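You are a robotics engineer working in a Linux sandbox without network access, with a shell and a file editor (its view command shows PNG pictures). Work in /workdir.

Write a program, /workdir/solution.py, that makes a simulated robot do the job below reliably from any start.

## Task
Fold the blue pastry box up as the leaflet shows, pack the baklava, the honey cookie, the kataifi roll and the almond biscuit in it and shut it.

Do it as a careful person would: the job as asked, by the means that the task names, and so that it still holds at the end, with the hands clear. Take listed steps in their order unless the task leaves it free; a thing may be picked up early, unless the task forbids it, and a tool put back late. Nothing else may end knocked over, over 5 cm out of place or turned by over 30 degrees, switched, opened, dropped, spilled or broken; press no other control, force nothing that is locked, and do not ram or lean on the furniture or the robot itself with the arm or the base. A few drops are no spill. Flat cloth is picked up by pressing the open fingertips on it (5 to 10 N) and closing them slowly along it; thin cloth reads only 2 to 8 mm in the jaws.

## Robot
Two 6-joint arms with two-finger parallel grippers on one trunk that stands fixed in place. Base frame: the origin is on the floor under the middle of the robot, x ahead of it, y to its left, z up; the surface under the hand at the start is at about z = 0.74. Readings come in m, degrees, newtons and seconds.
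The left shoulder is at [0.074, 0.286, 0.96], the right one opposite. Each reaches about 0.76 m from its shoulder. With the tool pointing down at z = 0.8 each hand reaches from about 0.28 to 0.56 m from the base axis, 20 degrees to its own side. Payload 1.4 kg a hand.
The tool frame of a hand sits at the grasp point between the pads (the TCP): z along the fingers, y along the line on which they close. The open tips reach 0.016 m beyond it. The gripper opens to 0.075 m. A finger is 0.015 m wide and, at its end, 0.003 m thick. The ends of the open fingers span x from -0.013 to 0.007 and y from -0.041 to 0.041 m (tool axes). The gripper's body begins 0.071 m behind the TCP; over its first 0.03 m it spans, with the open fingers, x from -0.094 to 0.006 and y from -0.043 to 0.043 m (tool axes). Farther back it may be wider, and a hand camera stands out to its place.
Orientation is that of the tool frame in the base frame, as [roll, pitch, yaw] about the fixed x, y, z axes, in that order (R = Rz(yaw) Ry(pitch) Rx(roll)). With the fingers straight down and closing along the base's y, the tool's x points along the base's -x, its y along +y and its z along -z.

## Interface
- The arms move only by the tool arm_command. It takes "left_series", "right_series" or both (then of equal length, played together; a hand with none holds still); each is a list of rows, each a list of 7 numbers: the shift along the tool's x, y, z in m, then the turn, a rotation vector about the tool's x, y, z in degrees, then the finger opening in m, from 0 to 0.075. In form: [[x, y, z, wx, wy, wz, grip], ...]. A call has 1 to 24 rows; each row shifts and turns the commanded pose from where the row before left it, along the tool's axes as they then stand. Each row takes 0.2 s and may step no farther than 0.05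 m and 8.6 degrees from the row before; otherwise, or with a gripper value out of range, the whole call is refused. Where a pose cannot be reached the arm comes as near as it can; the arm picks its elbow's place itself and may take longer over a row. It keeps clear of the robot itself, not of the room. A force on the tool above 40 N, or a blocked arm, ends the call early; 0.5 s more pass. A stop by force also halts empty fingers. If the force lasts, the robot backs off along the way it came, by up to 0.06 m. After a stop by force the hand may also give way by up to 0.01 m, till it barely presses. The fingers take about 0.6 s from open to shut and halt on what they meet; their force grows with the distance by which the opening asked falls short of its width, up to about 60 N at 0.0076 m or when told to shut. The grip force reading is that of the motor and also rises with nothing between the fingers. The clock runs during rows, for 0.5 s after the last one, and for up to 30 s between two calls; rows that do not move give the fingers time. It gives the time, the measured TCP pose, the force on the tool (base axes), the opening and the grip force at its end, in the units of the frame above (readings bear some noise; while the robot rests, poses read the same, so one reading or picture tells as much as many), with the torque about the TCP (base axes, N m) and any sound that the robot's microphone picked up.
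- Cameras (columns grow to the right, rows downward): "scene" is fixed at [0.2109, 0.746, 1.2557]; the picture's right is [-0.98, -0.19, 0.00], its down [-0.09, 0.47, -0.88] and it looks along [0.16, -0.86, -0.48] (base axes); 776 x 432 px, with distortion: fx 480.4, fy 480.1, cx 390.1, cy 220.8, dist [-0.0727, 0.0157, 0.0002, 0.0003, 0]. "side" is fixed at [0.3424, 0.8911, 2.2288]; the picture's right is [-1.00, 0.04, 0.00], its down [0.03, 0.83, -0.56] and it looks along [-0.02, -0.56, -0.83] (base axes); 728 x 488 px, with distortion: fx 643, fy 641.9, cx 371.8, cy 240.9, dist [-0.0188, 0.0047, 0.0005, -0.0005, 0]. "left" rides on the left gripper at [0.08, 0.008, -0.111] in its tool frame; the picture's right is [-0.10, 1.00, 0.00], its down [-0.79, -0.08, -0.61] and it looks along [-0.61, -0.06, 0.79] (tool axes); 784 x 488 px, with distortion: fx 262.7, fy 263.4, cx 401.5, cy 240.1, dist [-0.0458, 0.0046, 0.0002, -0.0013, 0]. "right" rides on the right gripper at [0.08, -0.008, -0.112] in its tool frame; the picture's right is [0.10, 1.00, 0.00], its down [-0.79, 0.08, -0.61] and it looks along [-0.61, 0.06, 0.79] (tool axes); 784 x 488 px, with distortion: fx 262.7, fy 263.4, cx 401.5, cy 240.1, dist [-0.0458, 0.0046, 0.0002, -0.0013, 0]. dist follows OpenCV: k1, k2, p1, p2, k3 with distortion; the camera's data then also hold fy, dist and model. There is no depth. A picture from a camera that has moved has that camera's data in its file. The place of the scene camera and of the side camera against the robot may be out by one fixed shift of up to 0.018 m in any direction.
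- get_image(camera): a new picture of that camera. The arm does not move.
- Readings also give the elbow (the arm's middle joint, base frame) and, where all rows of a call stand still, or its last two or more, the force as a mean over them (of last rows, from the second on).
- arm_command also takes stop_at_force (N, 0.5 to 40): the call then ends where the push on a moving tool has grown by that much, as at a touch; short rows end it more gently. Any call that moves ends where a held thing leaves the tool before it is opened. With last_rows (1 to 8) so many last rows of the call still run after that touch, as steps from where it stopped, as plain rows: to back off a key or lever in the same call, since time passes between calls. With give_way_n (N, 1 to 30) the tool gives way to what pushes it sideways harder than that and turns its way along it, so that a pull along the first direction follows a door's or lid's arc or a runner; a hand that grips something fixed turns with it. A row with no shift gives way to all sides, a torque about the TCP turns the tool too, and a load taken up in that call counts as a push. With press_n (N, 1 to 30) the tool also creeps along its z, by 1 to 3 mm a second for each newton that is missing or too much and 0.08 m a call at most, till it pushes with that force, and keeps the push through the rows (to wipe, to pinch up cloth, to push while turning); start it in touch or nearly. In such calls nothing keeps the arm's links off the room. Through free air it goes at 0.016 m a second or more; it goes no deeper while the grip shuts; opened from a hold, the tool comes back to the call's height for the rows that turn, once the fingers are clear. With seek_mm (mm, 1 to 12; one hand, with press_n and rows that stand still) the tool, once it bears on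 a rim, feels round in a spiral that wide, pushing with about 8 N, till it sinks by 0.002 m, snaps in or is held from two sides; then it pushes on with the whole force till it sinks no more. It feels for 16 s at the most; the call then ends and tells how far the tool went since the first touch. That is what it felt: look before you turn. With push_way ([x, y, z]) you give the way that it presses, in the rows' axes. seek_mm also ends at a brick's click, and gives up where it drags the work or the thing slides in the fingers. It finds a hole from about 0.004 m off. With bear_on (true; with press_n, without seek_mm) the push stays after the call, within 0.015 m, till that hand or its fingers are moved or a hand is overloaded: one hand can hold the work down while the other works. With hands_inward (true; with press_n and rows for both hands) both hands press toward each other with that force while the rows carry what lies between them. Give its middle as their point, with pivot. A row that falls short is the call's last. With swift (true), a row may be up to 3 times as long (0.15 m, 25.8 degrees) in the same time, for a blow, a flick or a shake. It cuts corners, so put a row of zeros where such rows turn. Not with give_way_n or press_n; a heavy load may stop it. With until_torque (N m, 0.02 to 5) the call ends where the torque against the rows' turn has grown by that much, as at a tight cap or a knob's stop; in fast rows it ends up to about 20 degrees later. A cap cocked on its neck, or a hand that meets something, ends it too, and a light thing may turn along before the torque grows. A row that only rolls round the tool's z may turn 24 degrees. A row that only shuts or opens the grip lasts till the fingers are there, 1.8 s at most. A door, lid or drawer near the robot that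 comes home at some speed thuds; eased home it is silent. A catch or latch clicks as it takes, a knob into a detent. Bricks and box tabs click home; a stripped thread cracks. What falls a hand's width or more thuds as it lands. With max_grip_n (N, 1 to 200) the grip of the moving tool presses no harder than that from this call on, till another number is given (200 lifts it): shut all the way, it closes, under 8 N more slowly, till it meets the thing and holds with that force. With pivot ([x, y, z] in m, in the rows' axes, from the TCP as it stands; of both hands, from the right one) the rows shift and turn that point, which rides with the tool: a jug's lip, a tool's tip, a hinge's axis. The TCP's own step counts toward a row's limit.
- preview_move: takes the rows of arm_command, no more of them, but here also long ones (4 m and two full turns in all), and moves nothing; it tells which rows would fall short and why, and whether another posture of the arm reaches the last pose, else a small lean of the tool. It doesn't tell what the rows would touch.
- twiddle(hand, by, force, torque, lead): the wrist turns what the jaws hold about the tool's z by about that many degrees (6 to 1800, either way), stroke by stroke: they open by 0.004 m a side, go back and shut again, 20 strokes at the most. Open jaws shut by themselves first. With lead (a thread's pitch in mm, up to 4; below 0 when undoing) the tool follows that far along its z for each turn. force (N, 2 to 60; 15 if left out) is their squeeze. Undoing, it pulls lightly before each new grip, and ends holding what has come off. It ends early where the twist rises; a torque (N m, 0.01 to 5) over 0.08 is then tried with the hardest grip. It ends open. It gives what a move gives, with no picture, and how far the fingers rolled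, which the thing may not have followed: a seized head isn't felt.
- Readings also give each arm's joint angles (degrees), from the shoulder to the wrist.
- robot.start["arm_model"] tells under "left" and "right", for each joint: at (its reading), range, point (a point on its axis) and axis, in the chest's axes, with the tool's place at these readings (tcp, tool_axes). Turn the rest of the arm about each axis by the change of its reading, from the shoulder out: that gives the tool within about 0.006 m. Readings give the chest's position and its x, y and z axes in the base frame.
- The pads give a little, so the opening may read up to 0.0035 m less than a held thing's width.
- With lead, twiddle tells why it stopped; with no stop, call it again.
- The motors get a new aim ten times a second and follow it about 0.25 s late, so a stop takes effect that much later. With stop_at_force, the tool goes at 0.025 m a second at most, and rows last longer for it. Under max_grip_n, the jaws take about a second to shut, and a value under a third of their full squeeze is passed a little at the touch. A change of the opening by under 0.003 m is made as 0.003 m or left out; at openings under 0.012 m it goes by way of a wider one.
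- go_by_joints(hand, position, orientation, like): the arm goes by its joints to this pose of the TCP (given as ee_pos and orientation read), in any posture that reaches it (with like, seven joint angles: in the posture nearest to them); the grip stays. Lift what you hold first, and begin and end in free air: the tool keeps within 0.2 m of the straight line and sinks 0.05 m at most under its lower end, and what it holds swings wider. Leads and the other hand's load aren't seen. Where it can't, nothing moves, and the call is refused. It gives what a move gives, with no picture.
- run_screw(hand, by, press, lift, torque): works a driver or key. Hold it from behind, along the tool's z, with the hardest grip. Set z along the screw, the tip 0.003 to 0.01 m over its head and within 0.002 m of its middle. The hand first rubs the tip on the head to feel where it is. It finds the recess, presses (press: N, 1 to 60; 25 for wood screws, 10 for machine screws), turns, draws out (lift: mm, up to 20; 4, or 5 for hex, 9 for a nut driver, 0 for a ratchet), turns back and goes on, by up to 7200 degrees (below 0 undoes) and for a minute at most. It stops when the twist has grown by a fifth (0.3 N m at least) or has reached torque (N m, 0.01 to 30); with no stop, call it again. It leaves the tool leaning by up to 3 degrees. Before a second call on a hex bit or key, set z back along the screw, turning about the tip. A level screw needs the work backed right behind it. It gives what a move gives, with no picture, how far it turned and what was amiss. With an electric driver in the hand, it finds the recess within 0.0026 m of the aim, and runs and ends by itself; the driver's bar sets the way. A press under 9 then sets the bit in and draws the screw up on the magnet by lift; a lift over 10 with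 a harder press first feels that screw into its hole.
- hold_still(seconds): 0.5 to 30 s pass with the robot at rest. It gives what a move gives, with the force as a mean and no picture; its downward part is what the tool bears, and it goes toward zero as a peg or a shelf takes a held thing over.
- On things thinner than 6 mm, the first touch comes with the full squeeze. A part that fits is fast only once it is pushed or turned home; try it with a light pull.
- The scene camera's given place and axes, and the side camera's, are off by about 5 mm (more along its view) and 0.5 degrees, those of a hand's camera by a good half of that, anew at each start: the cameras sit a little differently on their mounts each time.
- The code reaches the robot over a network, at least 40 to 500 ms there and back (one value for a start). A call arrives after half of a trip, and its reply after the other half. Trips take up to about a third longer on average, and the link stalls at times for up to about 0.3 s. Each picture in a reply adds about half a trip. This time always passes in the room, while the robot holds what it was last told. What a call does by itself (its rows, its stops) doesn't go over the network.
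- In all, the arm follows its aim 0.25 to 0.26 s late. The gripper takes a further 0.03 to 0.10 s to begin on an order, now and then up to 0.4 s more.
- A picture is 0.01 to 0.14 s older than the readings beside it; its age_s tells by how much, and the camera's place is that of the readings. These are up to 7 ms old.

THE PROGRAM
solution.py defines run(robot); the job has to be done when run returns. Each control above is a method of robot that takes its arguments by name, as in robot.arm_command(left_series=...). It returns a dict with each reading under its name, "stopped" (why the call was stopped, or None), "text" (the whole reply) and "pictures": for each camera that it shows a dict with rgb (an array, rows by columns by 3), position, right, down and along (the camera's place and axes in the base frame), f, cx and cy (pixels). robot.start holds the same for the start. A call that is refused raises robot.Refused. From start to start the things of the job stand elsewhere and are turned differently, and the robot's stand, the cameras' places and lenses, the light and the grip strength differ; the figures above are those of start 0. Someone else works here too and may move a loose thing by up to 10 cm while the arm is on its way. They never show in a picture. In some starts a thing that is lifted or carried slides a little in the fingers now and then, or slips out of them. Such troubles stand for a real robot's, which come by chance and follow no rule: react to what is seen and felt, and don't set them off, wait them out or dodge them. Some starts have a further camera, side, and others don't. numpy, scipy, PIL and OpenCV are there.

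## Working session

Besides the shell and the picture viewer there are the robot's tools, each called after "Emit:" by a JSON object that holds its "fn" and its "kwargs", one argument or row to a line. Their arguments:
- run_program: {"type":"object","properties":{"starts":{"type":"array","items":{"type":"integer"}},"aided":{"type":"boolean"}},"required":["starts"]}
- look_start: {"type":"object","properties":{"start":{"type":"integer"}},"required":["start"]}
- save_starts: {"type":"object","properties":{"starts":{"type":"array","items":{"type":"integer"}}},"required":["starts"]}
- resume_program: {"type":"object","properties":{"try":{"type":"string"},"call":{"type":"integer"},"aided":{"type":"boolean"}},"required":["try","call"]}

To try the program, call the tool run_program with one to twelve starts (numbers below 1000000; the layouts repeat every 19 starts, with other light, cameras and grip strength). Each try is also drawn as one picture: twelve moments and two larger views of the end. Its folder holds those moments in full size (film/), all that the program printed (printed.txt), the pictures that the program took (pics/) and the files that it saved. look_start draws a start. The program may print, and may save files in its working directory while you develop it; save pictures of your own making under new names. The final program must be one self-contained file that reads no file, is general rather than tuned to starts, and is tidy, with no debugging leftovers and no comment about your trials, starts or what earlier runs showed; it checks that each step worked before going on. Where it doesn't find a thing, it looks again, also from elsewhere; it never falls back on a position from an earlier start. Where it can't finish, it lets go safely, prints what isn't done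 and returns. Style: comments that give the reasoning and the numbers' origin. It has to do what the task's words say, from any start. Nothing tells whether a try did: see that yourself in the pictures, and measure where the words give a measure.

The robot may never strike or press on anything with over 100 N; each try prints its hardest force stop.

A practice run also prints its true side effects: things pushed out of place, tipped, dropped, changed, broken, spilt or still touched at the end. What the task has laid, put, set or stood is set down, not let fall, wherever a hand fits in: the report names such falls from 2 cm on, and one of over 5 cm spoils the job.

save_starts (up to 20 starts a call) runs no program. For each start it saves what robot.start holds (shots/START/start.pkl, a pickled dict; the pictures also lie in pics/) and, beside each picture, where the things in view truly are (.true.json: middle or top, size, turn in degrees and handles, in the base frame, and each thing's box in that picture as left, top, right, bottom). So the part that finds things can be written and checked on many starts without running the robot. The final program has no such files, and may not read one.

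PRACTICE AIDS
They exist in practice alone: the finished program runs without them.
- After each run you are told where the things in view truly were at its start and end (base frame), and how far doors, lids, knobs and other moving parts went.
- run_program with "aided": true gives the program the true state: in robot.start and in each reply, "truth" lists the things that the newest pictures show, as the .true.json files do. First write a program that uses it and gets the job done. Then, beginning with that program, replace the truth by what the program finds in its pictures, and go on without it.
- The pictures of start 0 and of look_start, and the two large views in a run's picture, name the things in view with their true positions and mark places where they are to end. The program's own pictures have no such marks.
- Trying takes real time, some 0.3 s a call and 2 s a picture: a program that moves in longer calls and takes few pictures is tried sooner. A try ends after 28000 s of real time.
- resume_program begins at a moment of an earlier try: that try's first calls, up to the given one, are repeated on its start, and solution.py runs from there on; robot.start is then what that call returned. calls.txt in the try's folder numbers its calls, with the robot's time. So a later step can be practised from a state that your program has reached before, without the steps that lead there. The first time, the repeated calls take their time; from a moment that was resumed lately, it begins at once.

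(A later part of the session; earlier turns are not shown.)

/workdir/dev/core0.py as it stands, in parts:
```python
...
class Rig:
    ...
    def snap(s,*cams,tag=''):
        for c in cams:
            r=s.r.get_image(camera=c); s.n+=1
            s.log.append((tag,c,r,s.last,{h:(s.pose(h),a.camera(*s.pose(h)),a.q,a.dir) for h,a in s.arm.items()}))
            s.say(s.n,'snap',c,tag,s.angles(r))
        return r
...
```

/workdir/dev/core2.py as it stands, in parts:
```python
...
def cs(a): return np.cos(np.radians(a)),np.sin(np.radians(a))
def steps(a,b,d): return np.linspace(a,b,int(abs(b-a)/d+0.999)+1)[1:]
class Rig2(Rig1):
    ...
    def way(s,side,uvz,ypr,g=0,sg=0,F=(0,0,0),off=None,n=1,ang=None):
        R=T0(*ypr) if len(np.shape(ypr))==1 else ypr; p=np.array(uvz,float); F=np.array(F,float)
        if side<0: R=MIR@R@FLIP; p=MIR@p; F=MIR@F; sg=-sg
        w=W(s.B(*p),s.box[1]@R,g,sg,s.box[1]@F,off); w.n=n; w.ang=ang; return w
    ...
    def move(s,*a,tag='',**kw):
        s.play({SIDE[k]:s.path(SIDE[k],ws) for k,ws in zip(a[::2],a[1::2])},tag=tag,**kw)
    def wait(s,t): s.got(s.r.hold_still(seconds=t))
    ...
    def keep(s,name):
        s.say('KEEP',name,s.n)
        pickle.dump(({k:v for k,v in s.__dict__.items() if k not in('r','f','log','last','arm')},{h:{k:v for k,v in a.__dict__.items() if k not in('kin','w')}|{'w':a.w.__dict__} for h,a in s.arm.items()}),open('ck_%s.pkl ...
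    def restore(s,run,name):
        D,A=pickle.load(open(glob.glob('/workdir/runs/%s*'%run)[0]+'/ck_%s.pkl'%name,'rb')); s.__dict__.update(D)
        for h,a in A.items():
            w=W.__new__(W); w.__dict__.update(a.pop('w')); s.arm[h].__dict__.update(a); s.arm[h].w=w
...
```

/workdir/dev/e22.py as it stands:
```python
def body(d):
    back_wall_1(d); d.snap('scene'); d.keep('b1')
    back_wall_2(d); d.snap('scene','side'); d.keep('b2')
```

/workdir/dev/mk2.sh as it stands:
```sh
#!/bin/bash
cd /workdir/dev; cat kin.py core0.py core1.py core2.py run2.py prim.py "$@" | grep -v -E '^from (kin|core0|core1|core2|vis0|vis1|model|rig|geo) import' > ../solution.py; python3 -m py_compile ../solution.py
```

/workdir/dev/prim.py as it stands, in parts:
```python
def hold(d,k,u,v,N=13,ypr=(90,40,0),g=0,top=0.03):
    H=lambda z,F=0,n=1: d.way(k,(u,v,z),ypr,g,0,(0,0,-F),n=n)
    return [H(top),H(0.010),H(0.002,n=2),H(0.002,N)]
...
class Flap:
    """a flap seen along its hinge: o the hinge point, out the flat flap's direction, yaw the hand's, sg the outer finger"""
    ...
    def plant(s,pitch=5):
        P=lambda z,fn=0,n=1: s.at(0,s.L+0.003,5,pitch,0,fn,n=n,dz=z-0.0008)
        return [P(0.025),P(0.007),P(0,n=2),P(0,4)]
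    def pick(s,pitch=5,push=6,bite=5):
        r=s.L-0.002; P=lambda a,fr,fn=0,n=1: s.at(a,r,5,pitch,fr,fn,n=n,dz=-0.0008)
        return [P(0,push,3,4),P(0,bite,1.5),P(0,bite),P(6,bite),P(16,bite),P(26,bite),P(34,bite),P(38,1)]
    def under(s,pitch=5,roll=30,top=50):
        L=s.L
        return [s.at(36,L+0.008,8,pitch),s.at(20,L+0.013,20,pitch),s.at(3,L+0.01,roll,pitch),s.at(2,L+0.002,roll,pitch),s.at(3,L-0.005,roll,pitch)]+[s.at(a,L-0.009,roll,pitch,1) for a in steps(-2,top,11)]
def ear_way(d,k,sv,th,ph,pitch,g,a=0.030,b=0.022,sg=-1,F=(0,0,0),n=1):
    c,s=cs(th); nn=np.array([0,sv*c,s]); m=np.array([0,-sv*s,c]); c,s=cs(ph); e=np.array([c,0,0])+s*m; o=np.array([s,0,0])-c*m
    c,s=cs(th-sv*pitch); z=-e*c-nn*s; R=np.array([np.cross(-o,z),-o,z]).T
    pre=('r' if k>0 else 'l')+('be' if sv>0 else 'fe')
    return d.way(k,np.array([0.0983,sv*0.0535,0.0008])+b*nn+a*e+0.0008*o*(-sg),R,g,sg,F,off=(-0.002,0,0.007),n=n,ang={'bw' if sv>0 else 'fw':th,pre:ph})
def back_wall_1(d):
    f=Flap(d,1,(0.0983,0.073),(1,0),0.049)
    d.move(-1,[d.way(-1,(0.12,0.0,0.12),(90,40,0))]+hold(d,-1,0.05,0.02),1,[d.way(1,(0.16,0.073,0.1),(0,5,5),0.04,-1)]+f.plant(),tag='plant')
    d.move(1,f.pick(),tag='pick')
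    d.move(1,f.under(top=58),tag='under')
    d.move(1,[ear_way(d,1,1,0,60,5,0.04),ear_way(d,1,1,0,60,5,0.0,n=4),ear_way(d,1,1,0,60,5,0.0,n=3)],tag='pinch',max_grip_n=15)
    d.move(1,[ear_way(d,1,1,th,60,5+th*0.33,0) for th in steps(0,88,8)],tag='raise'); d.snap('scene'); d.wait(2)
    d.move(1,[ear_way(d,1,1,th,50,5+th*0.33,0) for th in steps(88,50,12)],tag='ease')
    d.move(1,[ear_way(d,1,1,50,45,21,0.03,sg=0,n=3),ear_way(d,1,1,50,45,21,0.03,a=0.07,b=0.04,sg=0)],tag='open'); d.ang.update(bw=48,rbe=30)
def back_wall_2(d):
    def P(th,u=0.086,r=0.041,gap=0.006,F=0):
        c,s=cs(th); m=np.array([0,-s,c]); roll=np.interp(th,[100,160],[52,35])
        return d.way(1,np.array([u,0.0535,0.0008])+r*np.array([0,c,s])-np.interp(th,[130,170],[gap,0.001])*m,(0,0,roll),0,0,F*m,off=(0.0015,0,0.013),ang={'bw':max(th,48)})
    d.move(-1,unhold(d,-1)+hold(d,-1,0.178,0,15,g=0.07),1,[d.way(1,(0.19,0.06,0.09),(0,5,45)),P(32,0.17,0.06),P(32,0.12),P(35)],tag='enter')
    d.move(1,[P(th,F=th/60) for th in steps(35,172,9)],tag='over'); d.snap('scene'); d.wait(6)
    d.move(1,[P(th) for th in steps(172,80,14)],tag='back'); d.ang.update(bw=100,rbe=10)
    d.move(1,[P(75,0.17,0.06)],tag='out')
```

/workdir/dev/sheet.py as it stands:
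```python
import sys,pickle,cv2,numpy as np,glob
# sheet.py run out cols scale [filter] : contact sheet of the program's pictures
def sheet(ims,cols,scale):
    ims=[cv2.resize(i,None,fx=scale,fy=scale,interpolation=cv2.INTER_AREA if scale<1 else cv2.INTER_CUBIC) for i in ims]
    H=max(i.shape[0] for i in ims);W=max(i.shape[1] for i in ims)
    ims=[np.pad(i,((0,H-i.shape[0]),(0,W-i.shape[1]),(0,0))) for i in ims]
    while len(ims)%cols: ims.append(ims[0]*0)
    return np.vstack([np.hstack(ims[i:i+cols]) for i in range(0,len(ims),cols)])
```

View /workdir/start0/pics/000_scene.png

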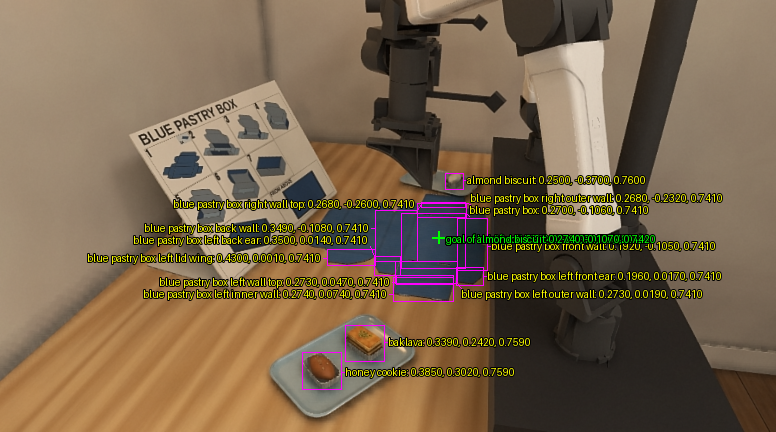

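```bash
cd /workdir; ls v runs shots/18 shots/18/pics; python3 -c "
import json
d=json.load(open('shots/18/pics/000_side.true.json'))
for t in d['things']: print(t)
"; cat dev/pics.py dev/zoom.py
```

```text
runs:
002_start0
003_start18
003_start5
004_start18
005_start18
006_start18
007_start18
008_start18
009_start18
010_start18
011_start18
012_start18
013_start18
014_start18
015_start18
016_start18
017_start18
018_start18
019_start18
020_start18
021_start18
022_start18
023_start18
024_start18
025_start18
026_start18
027_start18
028_start18
029_start18
030_start18
031_start18
032_start18
033_start18
034_start18
035_start18

shots/18:
pics
start.pkl

shots/18/pics:
000_left.json
000_left.png
000_left.true.json
000_right.json
000_right.png
000_right.true.json
000_scene.json
000_scene.png
000_scene.true.json
000_side.json
000_side.png
000_side.true.json

v:
a.png
all_scene.png
all_side.png
b.png
{'name': 'blue pastry box', 'centre': [0.408, -0.043, 0.741], 'size': [0.201, 0.107, 0.002], 'yaw': -97.0, 'tilt': 0, 'foot_top_z': [0.74, 0.742], 'box': [316, 213, 399, 300]}
{'name': 'baklava', 'centre': [0.404, 0.317, 0.759], 'size': [0.054, 0.032, 0.028], 'yaw': -5.0, 'tilt': 0, 'foot_top_z': [0.745, 0.773], 'box': [446, 375, 481, 405]}
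{'name': 'blue pastry box inside', 'top': [0.412, -0.043, 0.742], 'size': [0.162, 0.081], 'yaw': -97.0}
{'name': 'honey cookie', 'centre': [0.416, 0.392, 0.759], 'size': [0.054, 0.032, 0.028], 'yaw': -12.0, 'tilt': 0, 'foot_top_z': [0.745, 0.773], 'box': [468, 416, 504, 444]}
{'name': 'kataifi roll', 'centre': [0.54, -0.393, 0.759], 'size': [0.054, 0.032, 0.028], 'yaw': -2.0, 'tilt': 0, 'foot_top_z': [0.745, 0.773], 'box': [221, 164, 246, 182]}
{'name': 'almond biscuit', 'centre': [0.536, -0.318, 0.759], 'size': [0.054, 0.032, 0.028], 'yaw': 5.0, 'tilt': 0, 'foot_top_z': [0.745, 0.773], 'box': [235, 183, 260, 202]}
{'name': 'blue pastry box right front ear', 'centre': [0.316, -0.153, 0.741], 'handles': [[0.318, -0.172, 0.741]], 'moves': 'turns', 'axis': [-0.99, 0.13, 0.0], 'pivot': [0.317, -0.13, 0.741], 'now': -0.0, 'shut_open': [90.0, 0.0], 'box': [353, 194, 379, 213]}
{'name': 'blue pastry box right outer wall', 'centre': [0.392, -0.168, 0.741], 'moves': 'turns', 'axis': [-0.99, 0.13, 0.0], 'pivot': [0.395, -0.143, 0.741], 'now': 0.0, 'shut_open': [90.0, 0.0], 'box': [308, 198, 359, 228]}
{'name': 'blue pastry box front wall', 'centre': [0.331, -0.033, 0.741], 'moves': 'turns', 'axis': [0.13, 0.99, 0.0], 'pivot': [0.355, -0.036, 0.741], 'now': 0.0, 'shut_open': [90.0, 0.0], 'box': [360, 207, 420, 280]}
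{'name': 'blue pastry box right wall top', 'centre': [0.388, -0.195, 0.741], 'moves': 'turns', 'axis': [-0.99, 0.13, 0.0], 'pivot': [0.389, -0.192, 0.741], 'now': 0.0, 'shut_open': [90.0, 0.0], 'box': [309, 197, 350, 212]}
{'name': 'blue pastry box left front ear', 'centre': [0.348, 0.088, 0.741], 'handles': [[0.354, 0.105, 0.741]], 'moves': 'turns', 'axis': [0.99, -0.13, 0.0], 'pivot': [0.343, 0.065, 0.741], 'now': -0.0, 'shut_open': [90.0, 0.0], 'box': [400, 272, 424, 298]}
{'name': 'blue pastry box right inner wall', 'centre': [0.385, -0.221, 0.741], 'handles': [[0.383, -0.238, 0.741]], 'moves': 'turns', 'axis': [-0.99, 0.13, 0.0], 'pivot': [0.388, -0.197, 0.741], 'now': 0.0, 'shut_open': [90.0, 0.0], 'box': [303, 184, 349, 211]}
{'name': 'blue pastry box right back ear', 'centre': [0.469, -0.173, 0.741], 'handles': [[0.463, -0.191, 0.741]], 'moves': 'turns', 'axis': [-0.99, 0.13, 0.0], 'pivot': [0.474, -0.151, 0.741], 'now': 0.0, 'shut_open': [90.0, 0.0], 'box': [293, 214, 315, 236]}
{'name': 'blue pastry box left outer wall', 'centre': [0.424, 0.082, 0.741], 'moves': 'turns', 'axis': [0.99, -0.13, 0.0], 'pivot': [0.421, 0.057, 0.741], 'now': 0.0, 'shut_open': [90.0, 0.0], 'box': [352, 281, 411, 321]}
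{'name': 'blue pastry box left wall top', 'centre': [0.428, 0.109, 0.741], 'moves': 'turns', 'axis': [0.99, -0.13, 0.0], 'pivot': [0.428, 0.107, 0.741], 'now': 0.0, 'shut_open': [90.0, 0.0], 'box': [363, 301, 410, 321]}
{'name': 'blue pastry box back wall', 'centre': [0.486, -0.053, 0.741], 'moves': 'turns', 'axis': [-0.13, -0.99, 0.0], 'pivot': [0.461, -0.05, 0.741], 'now': -0.0, 'shut_open': [90.0, 0.0], 'box': [294, 228, 351, 308]}
from sheet import *
a=sys.argv; L=pickle.load(open(sorted(glob.glob('/workdir/runs/%s*'%a[1]))[-1]+'/log.pkl','rb'))
cams=a[4].split(',') if len(a)>4 else ['left','right','scene','side']
ims=[]
for i,x in enumerate(L):
    if x[0]!="move" and x[1] in cams and 'pictures' in x[2] and x[1] in x[2]['pictures']:
        im=x[2]['pictures'][x[1]]['rgb'].copy()
        if x[1] in('left','right'): im=im[:380,100:700].copy()
        im=(255*(im/255.)**0.7).astype(np.uint8)
        cv2.putText(im,'%d %s %s'%(i,x[1],x[0]),(5,22),0,0.7,(255,255,0),2); ims.append(im)
if len(a)>5: ims=eval('ims[%s]'%a[5])
cv2.imwrite('/workdir/v/a.png',sheet(ims,int(a[2]),float(a[3]))[...,::-1])
from sheet import *
a=sys.argv; L=pickle.load(open(sorted(glob.glob('/workdir/runs/%s*'%a[1]))[-1]+'/log.pkl','rb'))
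x0,y0,x1,y1=map(int,a[4].split(',')); cams=a[5].split(',')
ims=[]
for i,x in enumerate(L):
    if x[0]!='move' and x[1] in cams:
        im=x[2]['pictures'][x[1]]['rgb'][y0:y1,x0:x1]; im=cv2.resize((255*(im/255.)**0.7).astype(np.uint8),None,fx=float(a[3]),fy=float(a[3]),interpolation=cv2.INTER_CUBIC)
        cv2.putText(im,'%d %s'%(i,x[0]),(5,18),0,0.55,(255,255,0),2); ims.append(im)
if len(a)>6: ims=eval('ims[%s]'%a[6])
cv2.imwrite('/workdir/v/a.png',sheet(ims,int(a[2]),1)[...,::-1])
```

```bash
cd /workdir/runs; ls -la --time-style=full-iso 003_start18 003_start5 | head -40; ls -la --time-style=full-iso 003_start18/pics | sed -n '4p;$p'; ls -la --time-style=full-iso 003_start5/pics | sed -n '4p;$p'; tail -2 003_start18/calls.txt 003_start5/calls.txt | cut -c1-200; cat 035_start18/printed.txt | head
```

```text
003_start18:
total 51000
drwxr-xr-x  4 agent agent     4096 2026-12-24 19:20:11.558314163 +0000 .
drwxr-xr-x 37 agent agent     4096 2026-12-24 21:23:04.894625158 +0000 ..
-rw-r--r--  1 agent agent     1995 1970-01-01 00:00:00.000000000 +0000 calls.txt
drwxr-xr-x  2 agent agent     4096 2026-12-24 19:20:11.546314162 +0000 film
-rw-r--r--  1 agent agent  1268274 1970-01-01 00:00:00.000000000 +0000 film.png
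-rw-r--r--  1 agent agent 50916001 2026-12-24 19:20:03.850313838 +0000 log.pkl
drwxr-xr-x  2 agent agent     4096 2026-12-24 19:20:01.671478609 +0000 pics
-rw-r--r--  1 agent agent     7090 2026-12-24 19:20:03.771187531 +0000 printed.txt
-rw-r--r--  1 agent agent     5710 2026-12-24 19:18:18.424275051 +0000 solution.py

003_start5:
total 51016
drwxr-xr-x  4 agent agent     4096 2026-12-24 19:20:14.698314295 +0000 .
drwxr-xr-x 37 agent agent     4096 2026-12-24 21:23:04.894625158 +0000 ..
-rw-r--r--  1 agent agent     1993 1970-01-01 00:00:00.000000000 +0000 calls.txt
drwxr-xr-x  2 agent agent     4096 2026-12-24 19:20:14.690314295 +0000 film
-rw-r--r--  1 agent agent  1284046 1970-01-01 00:00:00.000000000 +0000 film.png
-rw-r--r--  1 agent agent 50916570 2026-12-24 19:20:07.334313985 +0000 log.pkl
drwxr-xr-x  2 agent agent     4096 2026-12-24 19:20:05.455058575 +0000 pics
-rw-r--r--  1 agent agent     7159 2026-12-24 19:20:07.312494284 +0000 printed.txt
-rw-r--r--  1 agent agent     5710 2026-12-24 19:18:18.151011636 +0000 solution.py
-rw-r--r-- 1 agent agent    277 1970-01-01 00:00:00.000000000 +0000 000_left.json
-rw-r--r-- 1 agent agent 522714 1970-01-01 00:00:00.000000000 +0000 111_left.png
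-rw-r--r-- 1 agent agent    277 1970-01-01 00:00:00.000000000 +0000 000_left.json
-rw-r--r-- 1 agent agent 600059 1970-01-01 00:00:00.000000000 +0000 113_left.pngtail: option used in invalid context -- 2
```

```bash
cd /workdir/dev; ./mk2.sh e22.py; time python3 dry2.py raise,over
```

```text
pinch (8): r:rbe -1 f1_1 4;
raise (11): r:rbe -1 f1_1 0; r:rlw -12 body 10; l:l -9 body 10; l:tf -3 l4 10; l:llw -9 body 10; r:l -2 f1_4 10;
ease (5): r:rbe -1 f1_1 4; r:rlw -1 f-1_4 2;
enter (15): r:bw -0 f1_1 8; r:rbe -1 f1_1 8; r:rlw -11 body 8;
over (16): r:bw -2 f1_1 0; r:l 1 f1_1 2; r:rbe -2 f-1_1 2; r:rlw -12 body 4;
back (7): r:bw -0 f-1_1 6; r:rbe -2 f-1_1 6; r:l 1 f1_1 6; r:rlw -11 body 6;
dry run over, 39 s
real	0m2.467s
user	0m2.602s
sys	0m0.064s
```

View /workdir/v/a.png

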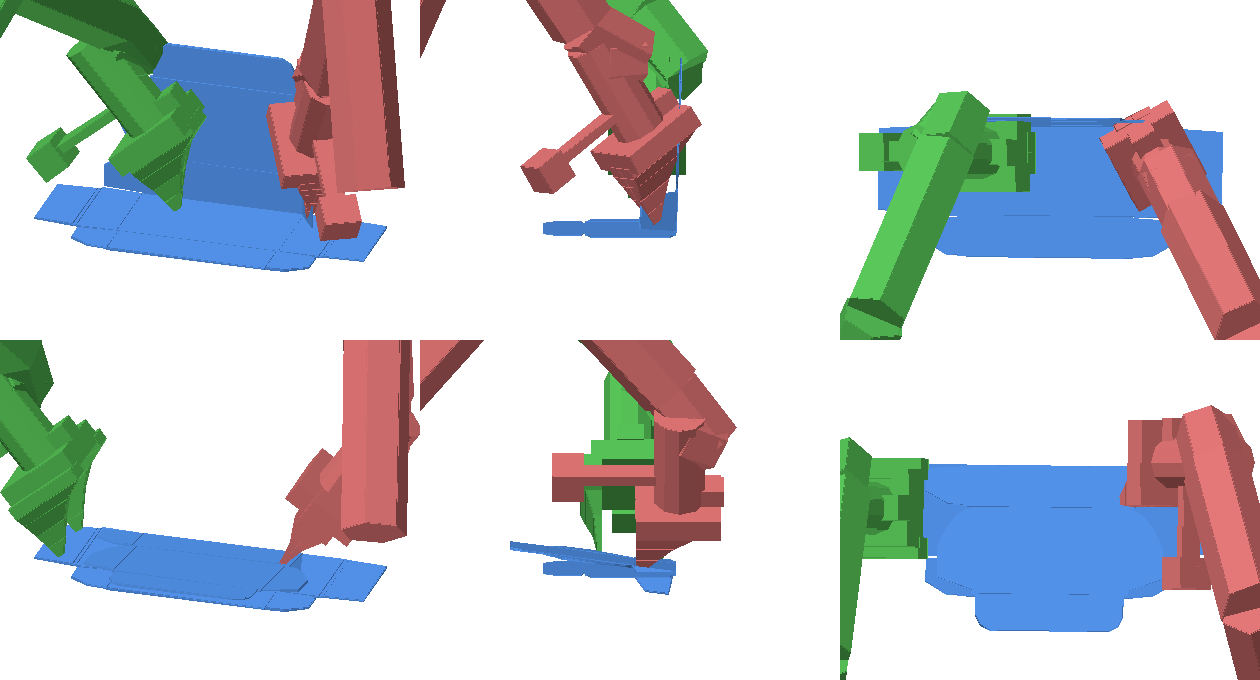

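```bash
cd /workdir/dev; python3 - <<'E'
s=open('prim.py').read()
s=s.replace("hold(d,-1,0.05,0.02)","hold(d,-1,0.05,-0.002)")
s=s.replace("5+th*0.33,0) for th in steps(0,88,8)","5+th*0.45,0) for th in steps(0,82,8)").replace("5+th*0.33,0) for th in steps(88,50,12)","5+th*0.45,0) for th in steps(82,48,12)")
s=s.replace("ear_way(d,1,1,50,45,21,0.03,sg=0,n=3),ear_way(d,1,1,50,45,21,0.03,a=0.07,b=0.04,sg=0)","ear_way(d,1,1,48,45,27,0.03,sg=0,n=3),ear_way(d,1,1,48,45,27,0.03,a=0.07,b=0.04,sg=0)")
s=s.replace("[100,160],[52,35]","[110,160],[58,35]").replace("u=0.086,","u=0.088,")
open('prim.py','w').write(s)
E
./mk2.sh e22.py; python3 dry2.py
```

```text
pinch (8): r:rbe -1 f1_1 4;
raise (11): r:rbe -1 f1_1 0; r:rlw 2 f-1_3 10;
ease (4): r:rbe -1 f1_1 2;
enter (15): r:bw 1 f1_1 8; r:rbe 1 f1_1 8; r:rlw -4 body 8;
over (16): r:bw -1 f1_1 2; r:rbe -3 f1_1 0; r:rlw -6 f1_2 0;
back (7): r:bw -1 f1_1 6; r:rbe -1 f-1_1 6; r:rlw -5 body 6;
dry run over, 39 s
```

Emit:
{"fn": "run_program", "kwargs": {
  "starts": [18],
  "aided": true
}}

```text
start 18: the program ran to its end; ended at 40 s after 18 calls; force stops 0; side effects: sweet box left roll is still touched; sweet box left inner is still touched; picture: runs/036_start18/film.png
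truly, at the start (base frame, m): blue pastry box middle [0.408, -0.043, 0.741], turned -97.0 degrees; baklava middle [0.404, 0.317, 0.759], turned -5.0 degrees; blue pastry box inside top [0.412, -0.043, 0.742], turned -97.0 degrees; honey cookie middle [0.416, 0.392, 0.759], turned -12.0 degrees; kataifi roll middle [0.54, -0.393, 0.759], turned -2.0 degrees; almond biscuit middle [0.536, -0.318, 0.759], turned 5.0 degrees; blue pastry box right front ear middle [0.316, -0.153, 0.741], turned to -0.0 degrees (shut 90.0, open 0.0); blue pastry box right outer wall middle [0.392, -0.168, 0.741], turned to 0.0 degrees (shut 90.0, open 0.0); blue pastry box front wall middle [0.331, -0.033, 0.741], turned to 0.0 degrees (shut 90.0, open 0.0); blue pastry box right wall top middle [0.388, -0.195, 0.741], turned to 0.0 degrees (shut 90.0, open 0.0); blue pastry box left front ear middle [0.348, 0.088, 0.741], turned to -0.0 degrees (shut 90.0, open 0.0); blue pastry box right inner wall middle [0.385, -0.221, 0.741], turned to 0.0 degrees (shut 90.0, open 0.0); blue pastry box right back ear middle [0.469, -0.173, 0.741], turned to 0.0 degrees (shut 90.0, open 0.0); blue pastry box left outer wall middle [0.424, 0.082, 0.741], turned to 0.0 degrees (shut 90.0, open 0.0); blue pastry box left wall top middle [0.428, 0.109, 0.741], turned to 0.0 degrees (shut 90.0, open 0.0); blue pastry box back wall middle [0.486, -0.053, 0.741], turned to -0.0 degrees (shut 90.0, open 0.0)
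truly, at the end (base frame, m): blue pastry box middle [0.405, -0.018, 0.741], turned -97.0 degrees; baklava middle [0.404, 0.317, 0.759], turned -5.0 degrees; blue pastry box inside top [0.409, -0.018, 0.742], turned -97.0 degrees; honey cookie middle [0.416, 0.392, 0.759], turned -12.0 degrees; kataifi roll middle [0.54, -0.393, 0.759], turned -2.0 degrees; almond biscuit middle [0.536, -0.318, 0.759], turned 5.0 degrees; blue pastry box left wall top middle [0.423, 0.134, 0.741], turned to -0.6 degrees (shut 90.0, open 0.0); blue pastry box left inner wall middle [0.426, 0.161, 0.741], turned to 1.3 degrees (shut 90.0, open 0.0); blue pastry box left outer wall middle [0.42, 0.107, 0.741], turned to -0.1 degrees (shut 90.0, open 0.0); blue pastry box left back ear middle [0.495, 0.094, 0.747], turned to 0.3 degrees (shut 90.0, open 0.0); blue pastry box left front ear middle [0.343, 0.112, 0.742], turned to 1.2 degrees (shut 90.0, open 0.0); blue pastry box right back ear middle [0.462, -0.143, 0.761], turned to 36.4 degrees (shut 90.0, open 0.0); blue pastry box right inner wall middle [0.383, -0.197, 0.741], turned to -0.0 degrees (shut 90.0, open 0.0); blue pastry box right wall top middle [0.386, -0.17, 0.741], turned to 0.1 degrees (shut 90.0, open 0.0); blue pastry box right lid wing middle [0.544, -0.147, 0.769], turned to 0.0 degrees (shut 90.0, open 0.0); blue pastry box right outer wall middle [0.39, -0.143, 0.741], turned to 0.0 degrees (shut 90.0, open 0.0)
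truly, parts that move: blue pastry box right front ear turns from 90 (shut) to 0 (open) degrees: -0 at the start, -0 to -0 on the way, 0 at the end; blue pastry box right outer wall turns from 90 (shut) to 0 (open) degrees: 0 at the start, 0 to 0.2 on the way, 0 at the end; blue pastry box front wall turns from 90 (shut) to 0 (open) degrees: 0 at the start, 0 to 0.1 on the way, 0.1 at the end; blue pastry box right wall top turns from 90 (shut) to 0 (open) degrees: 0 at the start, 0 to 0.1 on the way, 0.1 at the end; blue pastry box left front ear turns from 90 (shut) to 0 (open) degrees: -0 at the start, -0 to 1.2 on the way, 1.2 at the end; blue pastry box right inner wall turns from 90 (shut) to 0 (open) degrees: 0 at the start, 0 to 0 on the way, -0 at the end; blue pastry box right back ear turns from 90 (shut) to 0 (open) degrees: 0 at the start, 0 to 68.6 on the way, 36.4 at the end; blue pastry box left outer wall turns from 90 (shut) to 0 (open) degrees: 0 at the start, -0.1 to 1.2 on the way, -0.1 at the end
```

```bash
cd /workdir/dev; cat ../runs/036*/log.txt; python3 zoom.py 036 2 1.5 150,20,560,330 scene
```

```text
1 plant l [-52  -6  -1] e [-2 -4 -3] F [-2 -2 16] w0  box(0.408 -0.043 0.741 y-97 t0)
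1 plant r [152  73  -1] e [ 1  0 -1] F [1 0 5] w40 
2 pick r [137  72  25] e [ 2 -1 -4] F [ 1  2 -1] w40  rbe=6
3 under r [125  71  31] e [ 5 -2 -3] F [ 2  0 -1] w40  rbe=51
4 pinch r [115  75  25] e [ 1  0 -2] F [ 1 -1  1] w13  rbe=49
5 raise r [112  46  35] e [-2 15  9] F [-1  5 -2] w8  box(0.405 -0.044 0.742 y-99 t1) rbe=69 bw=38
6 snap scene   rbe=69 bw=38
8 ease r [120  53  31] e [ 2  2 -1] F [ 0 -2  0] w8  box(0.405 -0.044 0.741 y-99 t0) rbe=55 bw=25
9 open r [147  44  62] e [-1  0 -2] F [-1  2 -2] w30  rbe=36 bw=16
10 snap scene   rbe=36 bw=16
KEEP b1 10
11 enter l [-180   -2   -1] e [-2 -2 -3] F [-2 -2 20] w70  box(0.405 -0.018 0.741 y-97 t0) rbe=40
11 enter r [87 89 17] e [-1 -1 -2] F [ 0  3 -2] w1  rbe=40
12 over r [96  4  4] e [ 8 -9 -4] F [3 0 6] w1  rbe=36
13 snap scene   rbe=36
15 back r [88 65 41] e [ 0 -1  1] F [-1 -3  1] w1  rbe=36
16 out r [172  72  57] e [ 2 -2  0] F [-1 -1  0] w1  rbe=36
17 snap scene   rbe=36
18 snap side   rbe=36
KEEP b2 18
```

View /workdir/v/a.png

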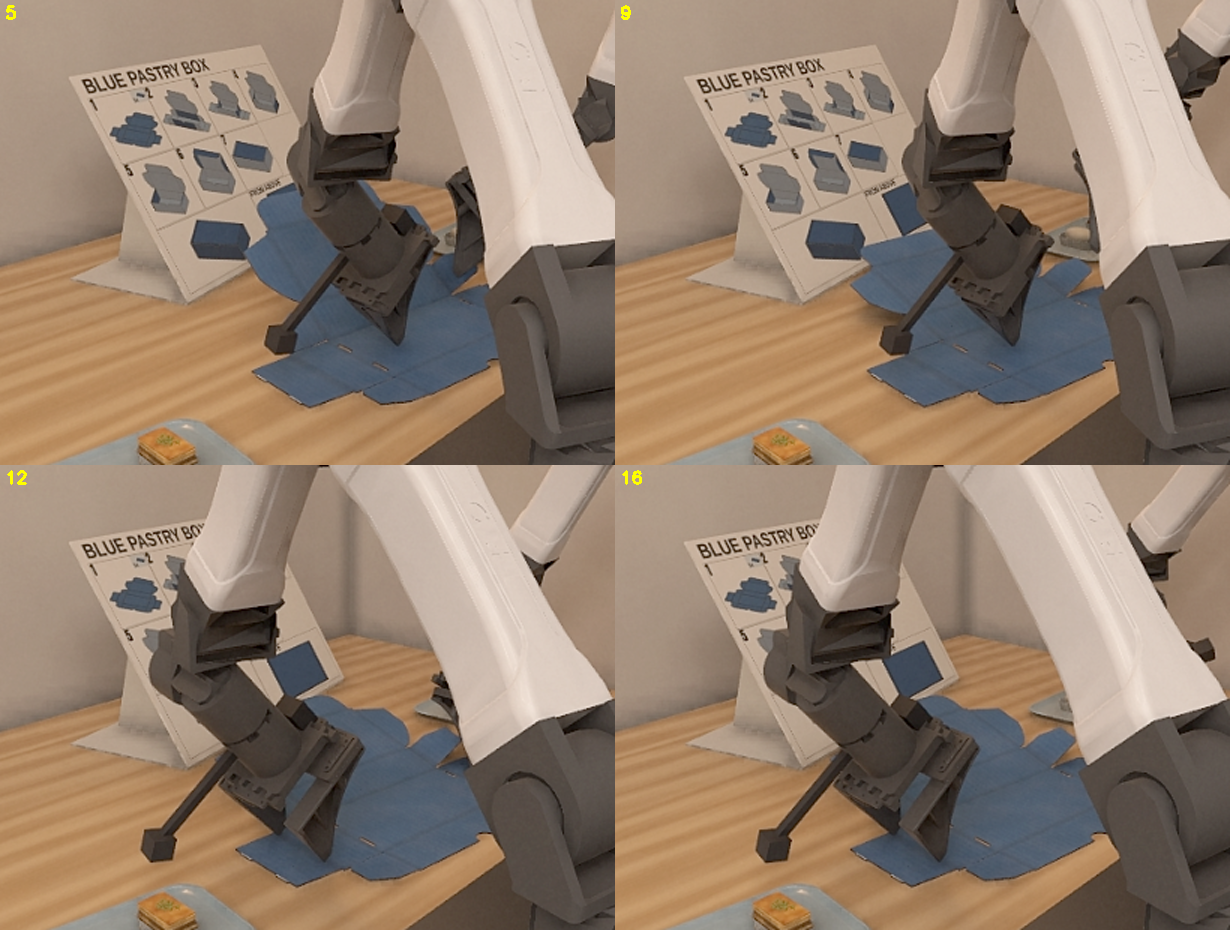

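```bash
cd /workdir/dev; python3 - <<'E'
import pickle,glob
L=pickle.load(open(glob.glob('/workdir/runs/036*')[0]+'/log.pkl','rb'))
for x in L:
    if x[0]=='move': r=x[2]; print(r['clock'],r['right_gripper_width'],r['right_gripper_force'],r['left_gripper_width'],r['left_gripper_force'])
print(L[3][2]['text'])
E
```

```text
5.2 0.0399 0.0 0.0 39.9
8.2 0.0399 0.1 0.0 40.6
11.5 0.0399 0.3 0.0 40.3
13.7 0.0132 0.3 0.0 39.9
16.5 0.0082 16.3 0.0 39.8
19.2 0.0084 17.4 0.0 39.6
21.1 0.0076 11.1 0.0 40.0
22.5 0.03 0.1 0.0 40.1
26.5 0.0006 0.0 0.0695 0.0
30.3 0.0006 0.1 0.0695 0.0
37.0 0.0006 0.1 0.0695 0.0
39.0 0.0006 0.1 0.0695 0.1
40.0 0.0006 0.0 0.0695 0.0
clock: 13.7
left_ee_pos: [0.4132, 0.0194, 0.7507]
left_orientation: [-175.6, 36.6, 84.3]
left_contact_force: [-3.4, 1.5, 18.1]
left_mean force: [-3.04, 1.82, 17.04]
left_ft_torque: [-0.1, -0.14, -0.05]
left_gripper_width: 0.0
left_gripper_force: 39.9
left_joint angles: [30.4, 48.0, 0.0, 93.5, 25.9, 55.1, -62.8]
left_elbow: [0.246, 0.1899, 1.137]
right_ee_pos: [0.4647, -0.1712, 0.7736]
right_orientation: [148.7, 2.5, 168.3]
right_contact_force: [-1.0, -0.8, 0.9]
right_mean force: [0.39, 0.24, 0.38]
right_ft_torque: [0.03, -0.05, -0.04]
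right_gripper_width: 0.0132
right_gripper_force: 0.3
right_joint angles: [4.9, 46.0, 0.0, 95.2, 26.6, 60.8, 19.1]
right_elbow: [0.2689, -0.2822, 1.143]
right joints allow a turn about the tool's z of: [100.0, -140.0]
chest position: [0.0001, 0.0001, 0.96]
chest axes: [[1.0, 0.0, 0.0003], [0.0, 1.0, 0.0], [-0.0003, 0.0, 1.0]]
```

```bash
cd /workdir/dev; python3 - <<'E'
s=open('prim.py').read()
i=s.index("def back_wall_1"); j=s.index("def back_wall_2")
s=s[:i]+'''def back_wall_0(d):
    f=Flap(d,1,(0.0983,0.078),(1,0),0.049)
    d.move(-1,[d.way(-1,(0.12,0.0,0.12),(90,40,0))]+hold(d,-1,0.05,-0.002),1,[d.way(1,(0.16,0.073,0.1),(0,5,5),0.04,-1)]+f.plant(),tag='plant')
    d.move(1,f.pick()+f.under(top=58),tag='under')
def back_wall_1(d,G=0.0006,top=80,b=0.03,a=0.026):
    def E(th,ph,g=G,f=0,n=1,**k):
        c,s=cs(th); return ear_way(d,1,1,th,ph,5+th*0.5,g,**{'a':a,'b':b}|k,F=f*np.array([0,-s,c]),n=n)
    d.move(1,[E(0,58,0.04),E(0,58,0.012,n=3),E(0,58,n=2)],tag='pinch')
    for t0,t1 in((0,40),(40,top)): d.move(1,[E(th,58,f=(0.015+0.1*np.radians(th))/b) for th in steps(t0,t1,8)],tag='raise')
    d.snap('scene'); d.wait(2)
    d.move(1,[E(th,50,f=(th-44)/(top-44)*4) for th in steps(top,44,12)],tag='ease')
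    d.move(1,[E(44,45,0.03,sg=0,n=3),E(44,45,0.03,a=0.07,b=0.04,sg=0)],tag='open'); d.ang.update(bw=44,rbe=30)
'''+s[j:]
open('prim.py','w').write(s)
E
cat > e22.py <<'E'
def body(d):
    back_wall_0(d); d.keep('b0')
    back_wall_1(d); d.snap('scene'); d.keep('b1')
    if d.truth['blue pastry box back wall']['now']<28 and 'Fake' not in str(d.r): return
    back_wall_2(d); d.snap('scene','side'); d.keep('b2')
E
./mk2.sh e22.py; python3 dry2.py
```

```text
pinch (6): r:rbe -1 f1_1 5;
raise (5): r:rbe -1 f1_1 0;
raise (5): r:rbe -1 f1_1 4;
ease (6): r:rbe -2 f1_1 2;
enter (15): r:bw 1 f1_1 8; r:rbe 1 f1_1 8; r:rlw -4 body 8;
over (16): r:bw -1 f1_1 2; r:rbe -3 f1_1 0; r:rlw -6 f1_2 0;
back (7): r:bw -1 f1_1 6; r:rbe -1 f-1_1 6; r:rlw -5 body 6;
dry run over, 39 s
```

Emit:
{"fn": "run_program", "kwargs": {
  "starts": [18],
  "aided": true
}}

```text
start 18: the program ran to its end; ended at 23 s after 11 calls; force stops 0; side effects: sweet box is still touched; picture: runs/037_start18/film.png
truly, at the start (base frame, m): blue pastry box middle [0.408, -0.043, 0.741], turned -97.0 degrees; baklava middle [0.404, 0.317, 0.759], turned -5.0 degrees; blue pastry box inside top [0.412, -0.043, 0.742], turned -97.0 degrees; honey cookie middle [0.416, 0.392, 0.759], turned -12.0 degrees; kataifi roll middle [0.54, -0.393, 0.759], turned -2.0 degrees; almond biscuit middle [0.536, -0.318, 0.759], turned 5.0 degrees; blue pastry box right front ear middle [0.316, -0.153, 0.741], turned to -0.0 degrees (shut 90.0, open 0.0); blue pastry box right outer wall middle [0.392, -0.168, 0.741], turned to 0.0 degrees (shut 90.0, open 0.0); blue pastry box front wall middle [0.331, -0.033, 0.741], turned to 0.0 degrees (shut 90.0, open 0.0); blue pastry box right wall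 top middle [0.388, -0.195, 0.741], turned to 0.0 degrees (shut 90.0, open 0.0); blue pastry box left front ear middle [0.348, 0.088, 0.741], turned to -0.0 degrees (shut 90.0, open 0.0); blue pastry box right inner wall middle [0.385, -0.221, 0.741], turned to 0.0 degrees (shut 90.0, open 0.0); blue pastry box right back ear middle [0.469, -0.173, 0.741], turned to 0.0 degrees (shut 90.0, open 0.0); blue pastry box left outer wall middle [0.424, 0.082, 0.741], turned to 0.0 degrees (shut 90.0, open 0.0); blue pastry box left wall top middle [0.428, 0.109, 0.741], turned to 0.0 degrees (shut 90.0, open 0.0); blue pastry box back wall middle [0.486, -0.053, 0.741], turned to -0.0 degrees (shut 90.0, open 0.0)
truly, at the end (base frame, m): blue pastry box middle [0.411, -0.044, 0.741], turned -95.0 degrees; baklava middle [0.404, 0.317, 0.759], turned -5.0 degrees; blue pastry box inside top [0.415, -0.044, 0.742], turned -95.0 degrees; honey cookie middle [0.416, 0.392, 0.759], turned -12.0 degrees; kataifi roll middle [0.54, -0.393, 0.759], turned -2.0 degrees; almond biscuit middle [0.536, -0.318, 0.759], turned 5.0 degrees; blue pastry box right back ear middle [0.472, -0.167, 0.761], turned to 33.6 degrees (shut 90.0, open 0.0); blue pastry box left outer wall middle [0.421, 0.082, 0.741], turned to 0.7 degrees (shut 90.0, open 0.0); blue pastry box right wall top middle [0.398, -0.196, 0.741], turned to -0.1 degrees (shut 90.0, open 0.0); blue pastry box right inner wall middle [0.395, -0.223, 0.742], turned to -0.1 degrees (shut 90.0, open 0.0); blue pastry box right outer wall middle [0.4, -0.169, 0.741], turned to 0.5 degrees (shut 90.0, open 0.0); blue pastry box front wall middle [0.333, -0.037, 0.741], turned to 0.9 degrees (shut 90.0, open 0.0); blue pastry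 box left front ear middle [0.344, 0.084, 0.742], turned to 1.3 degrees (shut 90.0, open 0.0); blue pastry box left wall top middle [0.424, 0.109, 0.742], turned to 0.3 degrees (shut 90.0, open 0.0); blue pastry box back wall middle [0.488, -0.05, 0.749], turned to 18.5 degrees (shut 90.0, open 0.0); blue pastry box left back ear middle [0.496, 0.071, 0.749], turned to 1.2 degrees (shut 90.0, open 0.0)
truly, parts that move: blue pastry box right front ear turns from 90 (shut) to 0 (open) degrees: -0 at the start, -0 to -0 on the way, -0 at the end; blue pastry box right outer wall turns from 90 (shut) to 0 (open) degrees: 0 at the start, 0 to 0.5 on the way, 0.5 at the end; blue pastry box front wall turns from 90 (shut) to 0 (open) degrees: 0 at the start, 0 to 0.9 on the way, 0.9 at the end; blue pastry box right wall top turns from 90 (shut) to 0 (open) degrees: 0 at the start, -0.1 to 0 on the way, -0.1 at the end; blue pastry box left front ear turns from 90 (shut) to 0 (open) degrees: -0 at the start, -0 to 3.6 on the way, 1.3 at the end; blue pastry box right inner wall turns from 90 (shut) to 0 (open) degrees: 0 at the start, -0.1 to 0 on the way, -0.1 at the end; blue pastry box right back ear turns from 90 (shut) to 0 (open) degrees: 0 at the start, 0 to 62.5 on the way, 33.6 at the end; blue pastry box left outer wall turns from 90 (shut) to 0 (open) degrees: 0 at the start, 0 to 3.8 on the way, 0.7 at the end
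```

```bash
cd /workdir/dev; cat ../runs/037*/log.txt; python3 zoom.py 037 2 1.3 150,20,560,330 scene
```

```text
1 plant l [-52  -6  -1] e [-2 -4 -3] F [-1 -1 15] w0  box(0.408 -0.043 0.741 y-97 t0)
1 plant r [151  78  -1] e [ 1  0 -1] F [0 1 5] w40 
3 under r [128  77  30] e [ 8 -1 -5] F [3 1 0] w40  rbe=48
KEEP b0 3
4 pinch r [112  86  23] e [0 3 1] F [0 0 1] w1  box(0.409 -0.043 0.741 y-97 t0) rbe=58
5 raise r [110  76  42] e [-2 13  5] F [-3  7 -6] w2  box(0.409 -0.043 0.746 y-97 t3) rbe=57 low=3 lfe=3 bw=21
6 raise r [109  55  49] e [-4 18 15] F [ 0  8 -1] w4  box(0.406 -0.043 0.747 y-98 t4) rbe=62 low=4 bw=43 lfe=4
7 snap scene   rbe=62 low=4 bw=43 lfe=4
9 ease r [111  75  43] e [-4 13  8] F [-3  0 -1] w2  box(0.410 -0.045 0.745 y-95 t3) rbe=51 low=3 lfe=2 bw=31
10 open r [147  48  63] e [ 0  0 -1] F [-1  4 -1] w30  box(0.411 -0.044 0.741 y-95 t0) rbe=34 bw=18
11 snap scene   rbe=34 bw=18
KEEP b1 11
```

```bash
cd /workdir/dev; python3 - <<'E'
s=open('prim.py').read()
i=s.index("def back_wall_1"); j=s.index("def back_wall_2")
s=s[:i]+'''def back_wall_1(d,t0=0,t1=58,rest=27,G=0.0006,b=0.026,a=0.026,p0=0,ph=55):
    def E(th,ph=ph,g=G,n=1,**k): return ear_way(d,1,1,th,ph,p0+th-t0,g,**{'a':a,'b':b}|k,n=n)
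    d.move(1,[E(t0,g=0.04),E(t0,g=0.012,n=3),E(t0,n=2)],tag='pinch')
    d.move(1,[E(th) for th in steps(t0,t1,8)],tag='raise'); d.snap('scene'); d.wait(2)
    d.move(1,[E(th) for th in steps(t1,rest,8)]+[E(rest,45,0.04,n=3)],tag='ease'); d.ang.update(bw=rest,rbe=30)
'''+s[j:]
open('prim.py','w').write(s)
E
cat > e22.py <<'E'
def body(d):
    if 'Fake' in str(d.r): back_wall_0(d)
    else: d.restore('037','b0')
    back_wall_1(d); d.snap('scene'); d.keep('b1')
    back_wall_1(d,27,85,44); d.snap('scene'); d.keep('b11')
    d.move(1,[ear_way(d,1,1,44,45,17,0.03,a=0.075,b=0.03,sg=0)],tag='off')
    if d.truth['blue pastry box back wall']['now']<28 and 'Fake' not in str(d.r): return
    back_wall_2(d); d.snap('scene','side'); d.keep('b2')
E
./mk2.sh e22.py; python3 dry2.py
```

```text
pinch (6): r:rbe -1 f1_1 5;
raise (8): r:rbe -1 f1_1 0; lowr -17 cam 7;
ease (7): lowr -0 cam 0; r:rbe -1 f1_1 0;
pinch (9): r:rbe -1 f1_1 8;
raise (8): r:rbe -1 f1_1 2; lowr -9 cam 7;
ease (9): lowr 7 cam 0; r:rbe -1 f1_1 0;
enter (15): r:bw 1 f1_1 8; r:rbe 1 f1_1 8; r:rlw -4 body 8;
over (16): r:bw -1 f1_1 2; r:rbe -3 f1_1 0; r:rlw -6 f1_2 0;
back (7): r:bw -1 f1_1 6; r:rbe -1 f-1_1 6; r:rlw -5 body 6;
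dry run over, 47 s
```

```bash
cd /workdir/dev; sed -i 's/t1=58,rest=27,G=0.0006,b=0.026,a=0.026,p0=0,ph=55/t1=50,rest=24,G=0.0006,b=0.028,a=0.026,p0=-6,ph=60/' prim.py; sed -i 's/back_wall_1(d,27,85,44)/back_wall_1(d,24,76,40)/; s/ear_way(d,1,1,44,45,17/ear_way(d,1,1,40,45,12/' e22.py; ./mk2.sh e22.py; python3 dry2.py
```

```text
pinch (7): r:rbe -1 f1_1 6;
raise (7): r:rbe -1 f1_1 4;
ease (7): r:rbe -1 f1_1 2;
pinch (9): r:rbe -1 f1_1 8;
raise (7): r:rbe -1 f1_1 6;
ease (8): r:rbe -1 f1_1 0;
enter (15): r:bw 1 f1_1 8; r:rbe 1 f1_1 8; r:rlw -4 body 8;
over (16): r:bw -1 f1_1 2; r:rbe -3 f1_1 0; r:rlw -6 f1_2 0;
back (7): r:bw -1 f1_1 6; r:rbe -1 f-1_1 6; r:rlw -5 body 6;
dry run over, 46 s
```

Emit:
{"fn": "resume_program", "kwargs": {
  "try": "037_start18",
  "call": 3,
  "aided": true
}}

```text
start 18: the program ran to its end; ended at 49 s after 21 calls; force stops 0; side effects: sweet box left inner is still touched; picture: runs/038_start18/film.png
truly, at the start (base frame, m): blue pastry box middle [0.408, -0.043, 0.741], turned -97.0 degrees; baklava middle [0.404, 0.317, 0.759], turned -5.0 degrees; blue pastry box inside top [0.412, -0.043, 0.742], turned -97.0 degrees; honey cookie middle [0.416, 0.392, 0.759], turned -12.0 degrees; kataifi roll middle [0.54, -0.393, 0.759], turned -2.0 degrees; almond biscuit middle [0.536, -0.318, 0.759], turned 5.0 degrees; blue pastry box right front ear middle [0.316, -0.153, 0.741], turned to -0.0 degrees (shut 90.0, open 0.0); blue pastry box right outer wall middle [0.392, -0.168, 0.741], turned to 0.0 degrees (shut 90.0, open 0.0); blue pastry box front wall middle [0.331, -0.033, 0.741], turned to 0.0 degrees (shut 90.0, open 0.0); blue pastry box right wall top middle [0.388, -0.195, 0.741],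 turned to 0.0 degrees (shut 90.0, open 0.0); blue pastry box left front ear middle [0.348, 0.088, 0.741], turned to -0.0 degrees (shut 90.0, open 0.0); blue pastry box right inner wall middle [0.385, -0.221, 0.741], turned to 0.0 degrees (shut 90.0, open 0.0); blue pastry box right back ear middle [0.469, -0.173, 0.741], turned to 0.0 degrees (shut 90.0, open 0.0); blue pastry box left outer wall middle [0.424, 0.082, 0.741], turned to 0.0 degrees (shut 90.0, open 0.0); blue pastry box left wall top middle [0.428, 0.109, 0.741], turned to 0.0 degrees (shut 90.0, open 0.0); blue pastry box back wall middle [0.486, -0.053, 0.741], turned to -0.0 degrees (shut 90.0, open 0.0)
truly, at the end (base frame, m): blue pastry box middle [0.412, -0.034, 0.741], turned -93.0 degrees; baklava middle [0.404, 0.317, 0.759], turned -5.0 degrees; blue pastry box inside top [0.416, -0.034, 0.742], turned -93.0 degrees; honey cookie middle [0.416, 0.392, 0.759], turned -12.0 degrees; kataifi roll middle [0.54, -0.393, 0.759], turned -2.0 degrees; almond biscuit middle [0.536, -0.318, 0.759], turned 5.0 degrees; blue pastry box left inner wall middle [0.423, 0.146, 0.741], turned to 1.3 degrees (shut 90.0, open 0.0); blue pastry box left wall top middle [0.421, 0.119, 0.741], turned to -1.1 degrees (shut 90.0, open 0.0); blue pastry box left outer wall middle [0.42, 0.092, 0.741], turned to -0.0 degrees (shut 90.0, open 0.0); blue pastry box right inner wall middle [0.402, -0.214, 0.742], turned to 0.3 degrees (shut 90.0, open 0.0); blue pastry box left back ear middle [0.496, 0.083, 0.746], turned to 1.4 degrees (shut 90.0, open 0.0); blue pastry box right back ear middle [0.48, -0.155, 0.759], turned to 37.5 degrees (shut 90.0, open 0.0); blue pastry box right wall top middle [0.404,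 -0.187, 0.742], turned to 0.3 degrees (shut 90.0, open 0.0); blue pastry box left front ear middle [0.343, 0.092, 0.742], turned to 1.4 degrees (shut 90.0, open 0.0); blue pastry box right outer wall middle [0.405, -0.16, 0.741], turned to 0.8 degrees (shut 90.0, open 0.0); blue pastry box right lid wing middle [0.562, -0.154, 0.759], turned to 1.2 degrees (shut 90.0, open 0.0)
truly, parts that move: blue pastry box right front ear turns from 90 (shut) to 0 (open) degrees: -0 at the start, -0 to -0 on the way, 0 at the end; blue pastry box right outer wall turns from 90 (shut) to 0 (open) degrees: 0 at the start, -0.2 to 0.8 on the way, 0.8 at the end; blue pastry box front wall turns from 90 (shut) to 0 (open) degrees: 0 at the start, 0 to 0 on the way, 0 at the end; blue pastry box right wall top turns from 90 (shut) to 0 (open) degrees: 0 at the start, 0 to 0.3 on the way, 0.3 at the end; blue pastry box left front ear turns from 90 (shut) to 0 (open) degrees: -0 at the start, -0 to 1.4 on the way, 1.4 at the end; blue pastry box right inner wall turns from 90 (shut) to 0 (open) degrees: 0 at the start, 0 to 0.3 on the way, 0.3 at the end; blue pastry box right back ear turns from 90 (shut) to 0 (open) degrees: 0 at the start, 0 to 72.9 on the way, 37.5 at the end; blue pastry box left outer wall turns from 90 (shut) to 0 (open) degrees: 0 at the start, -0.1 to 1.4 on the way, -0 at the end
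```

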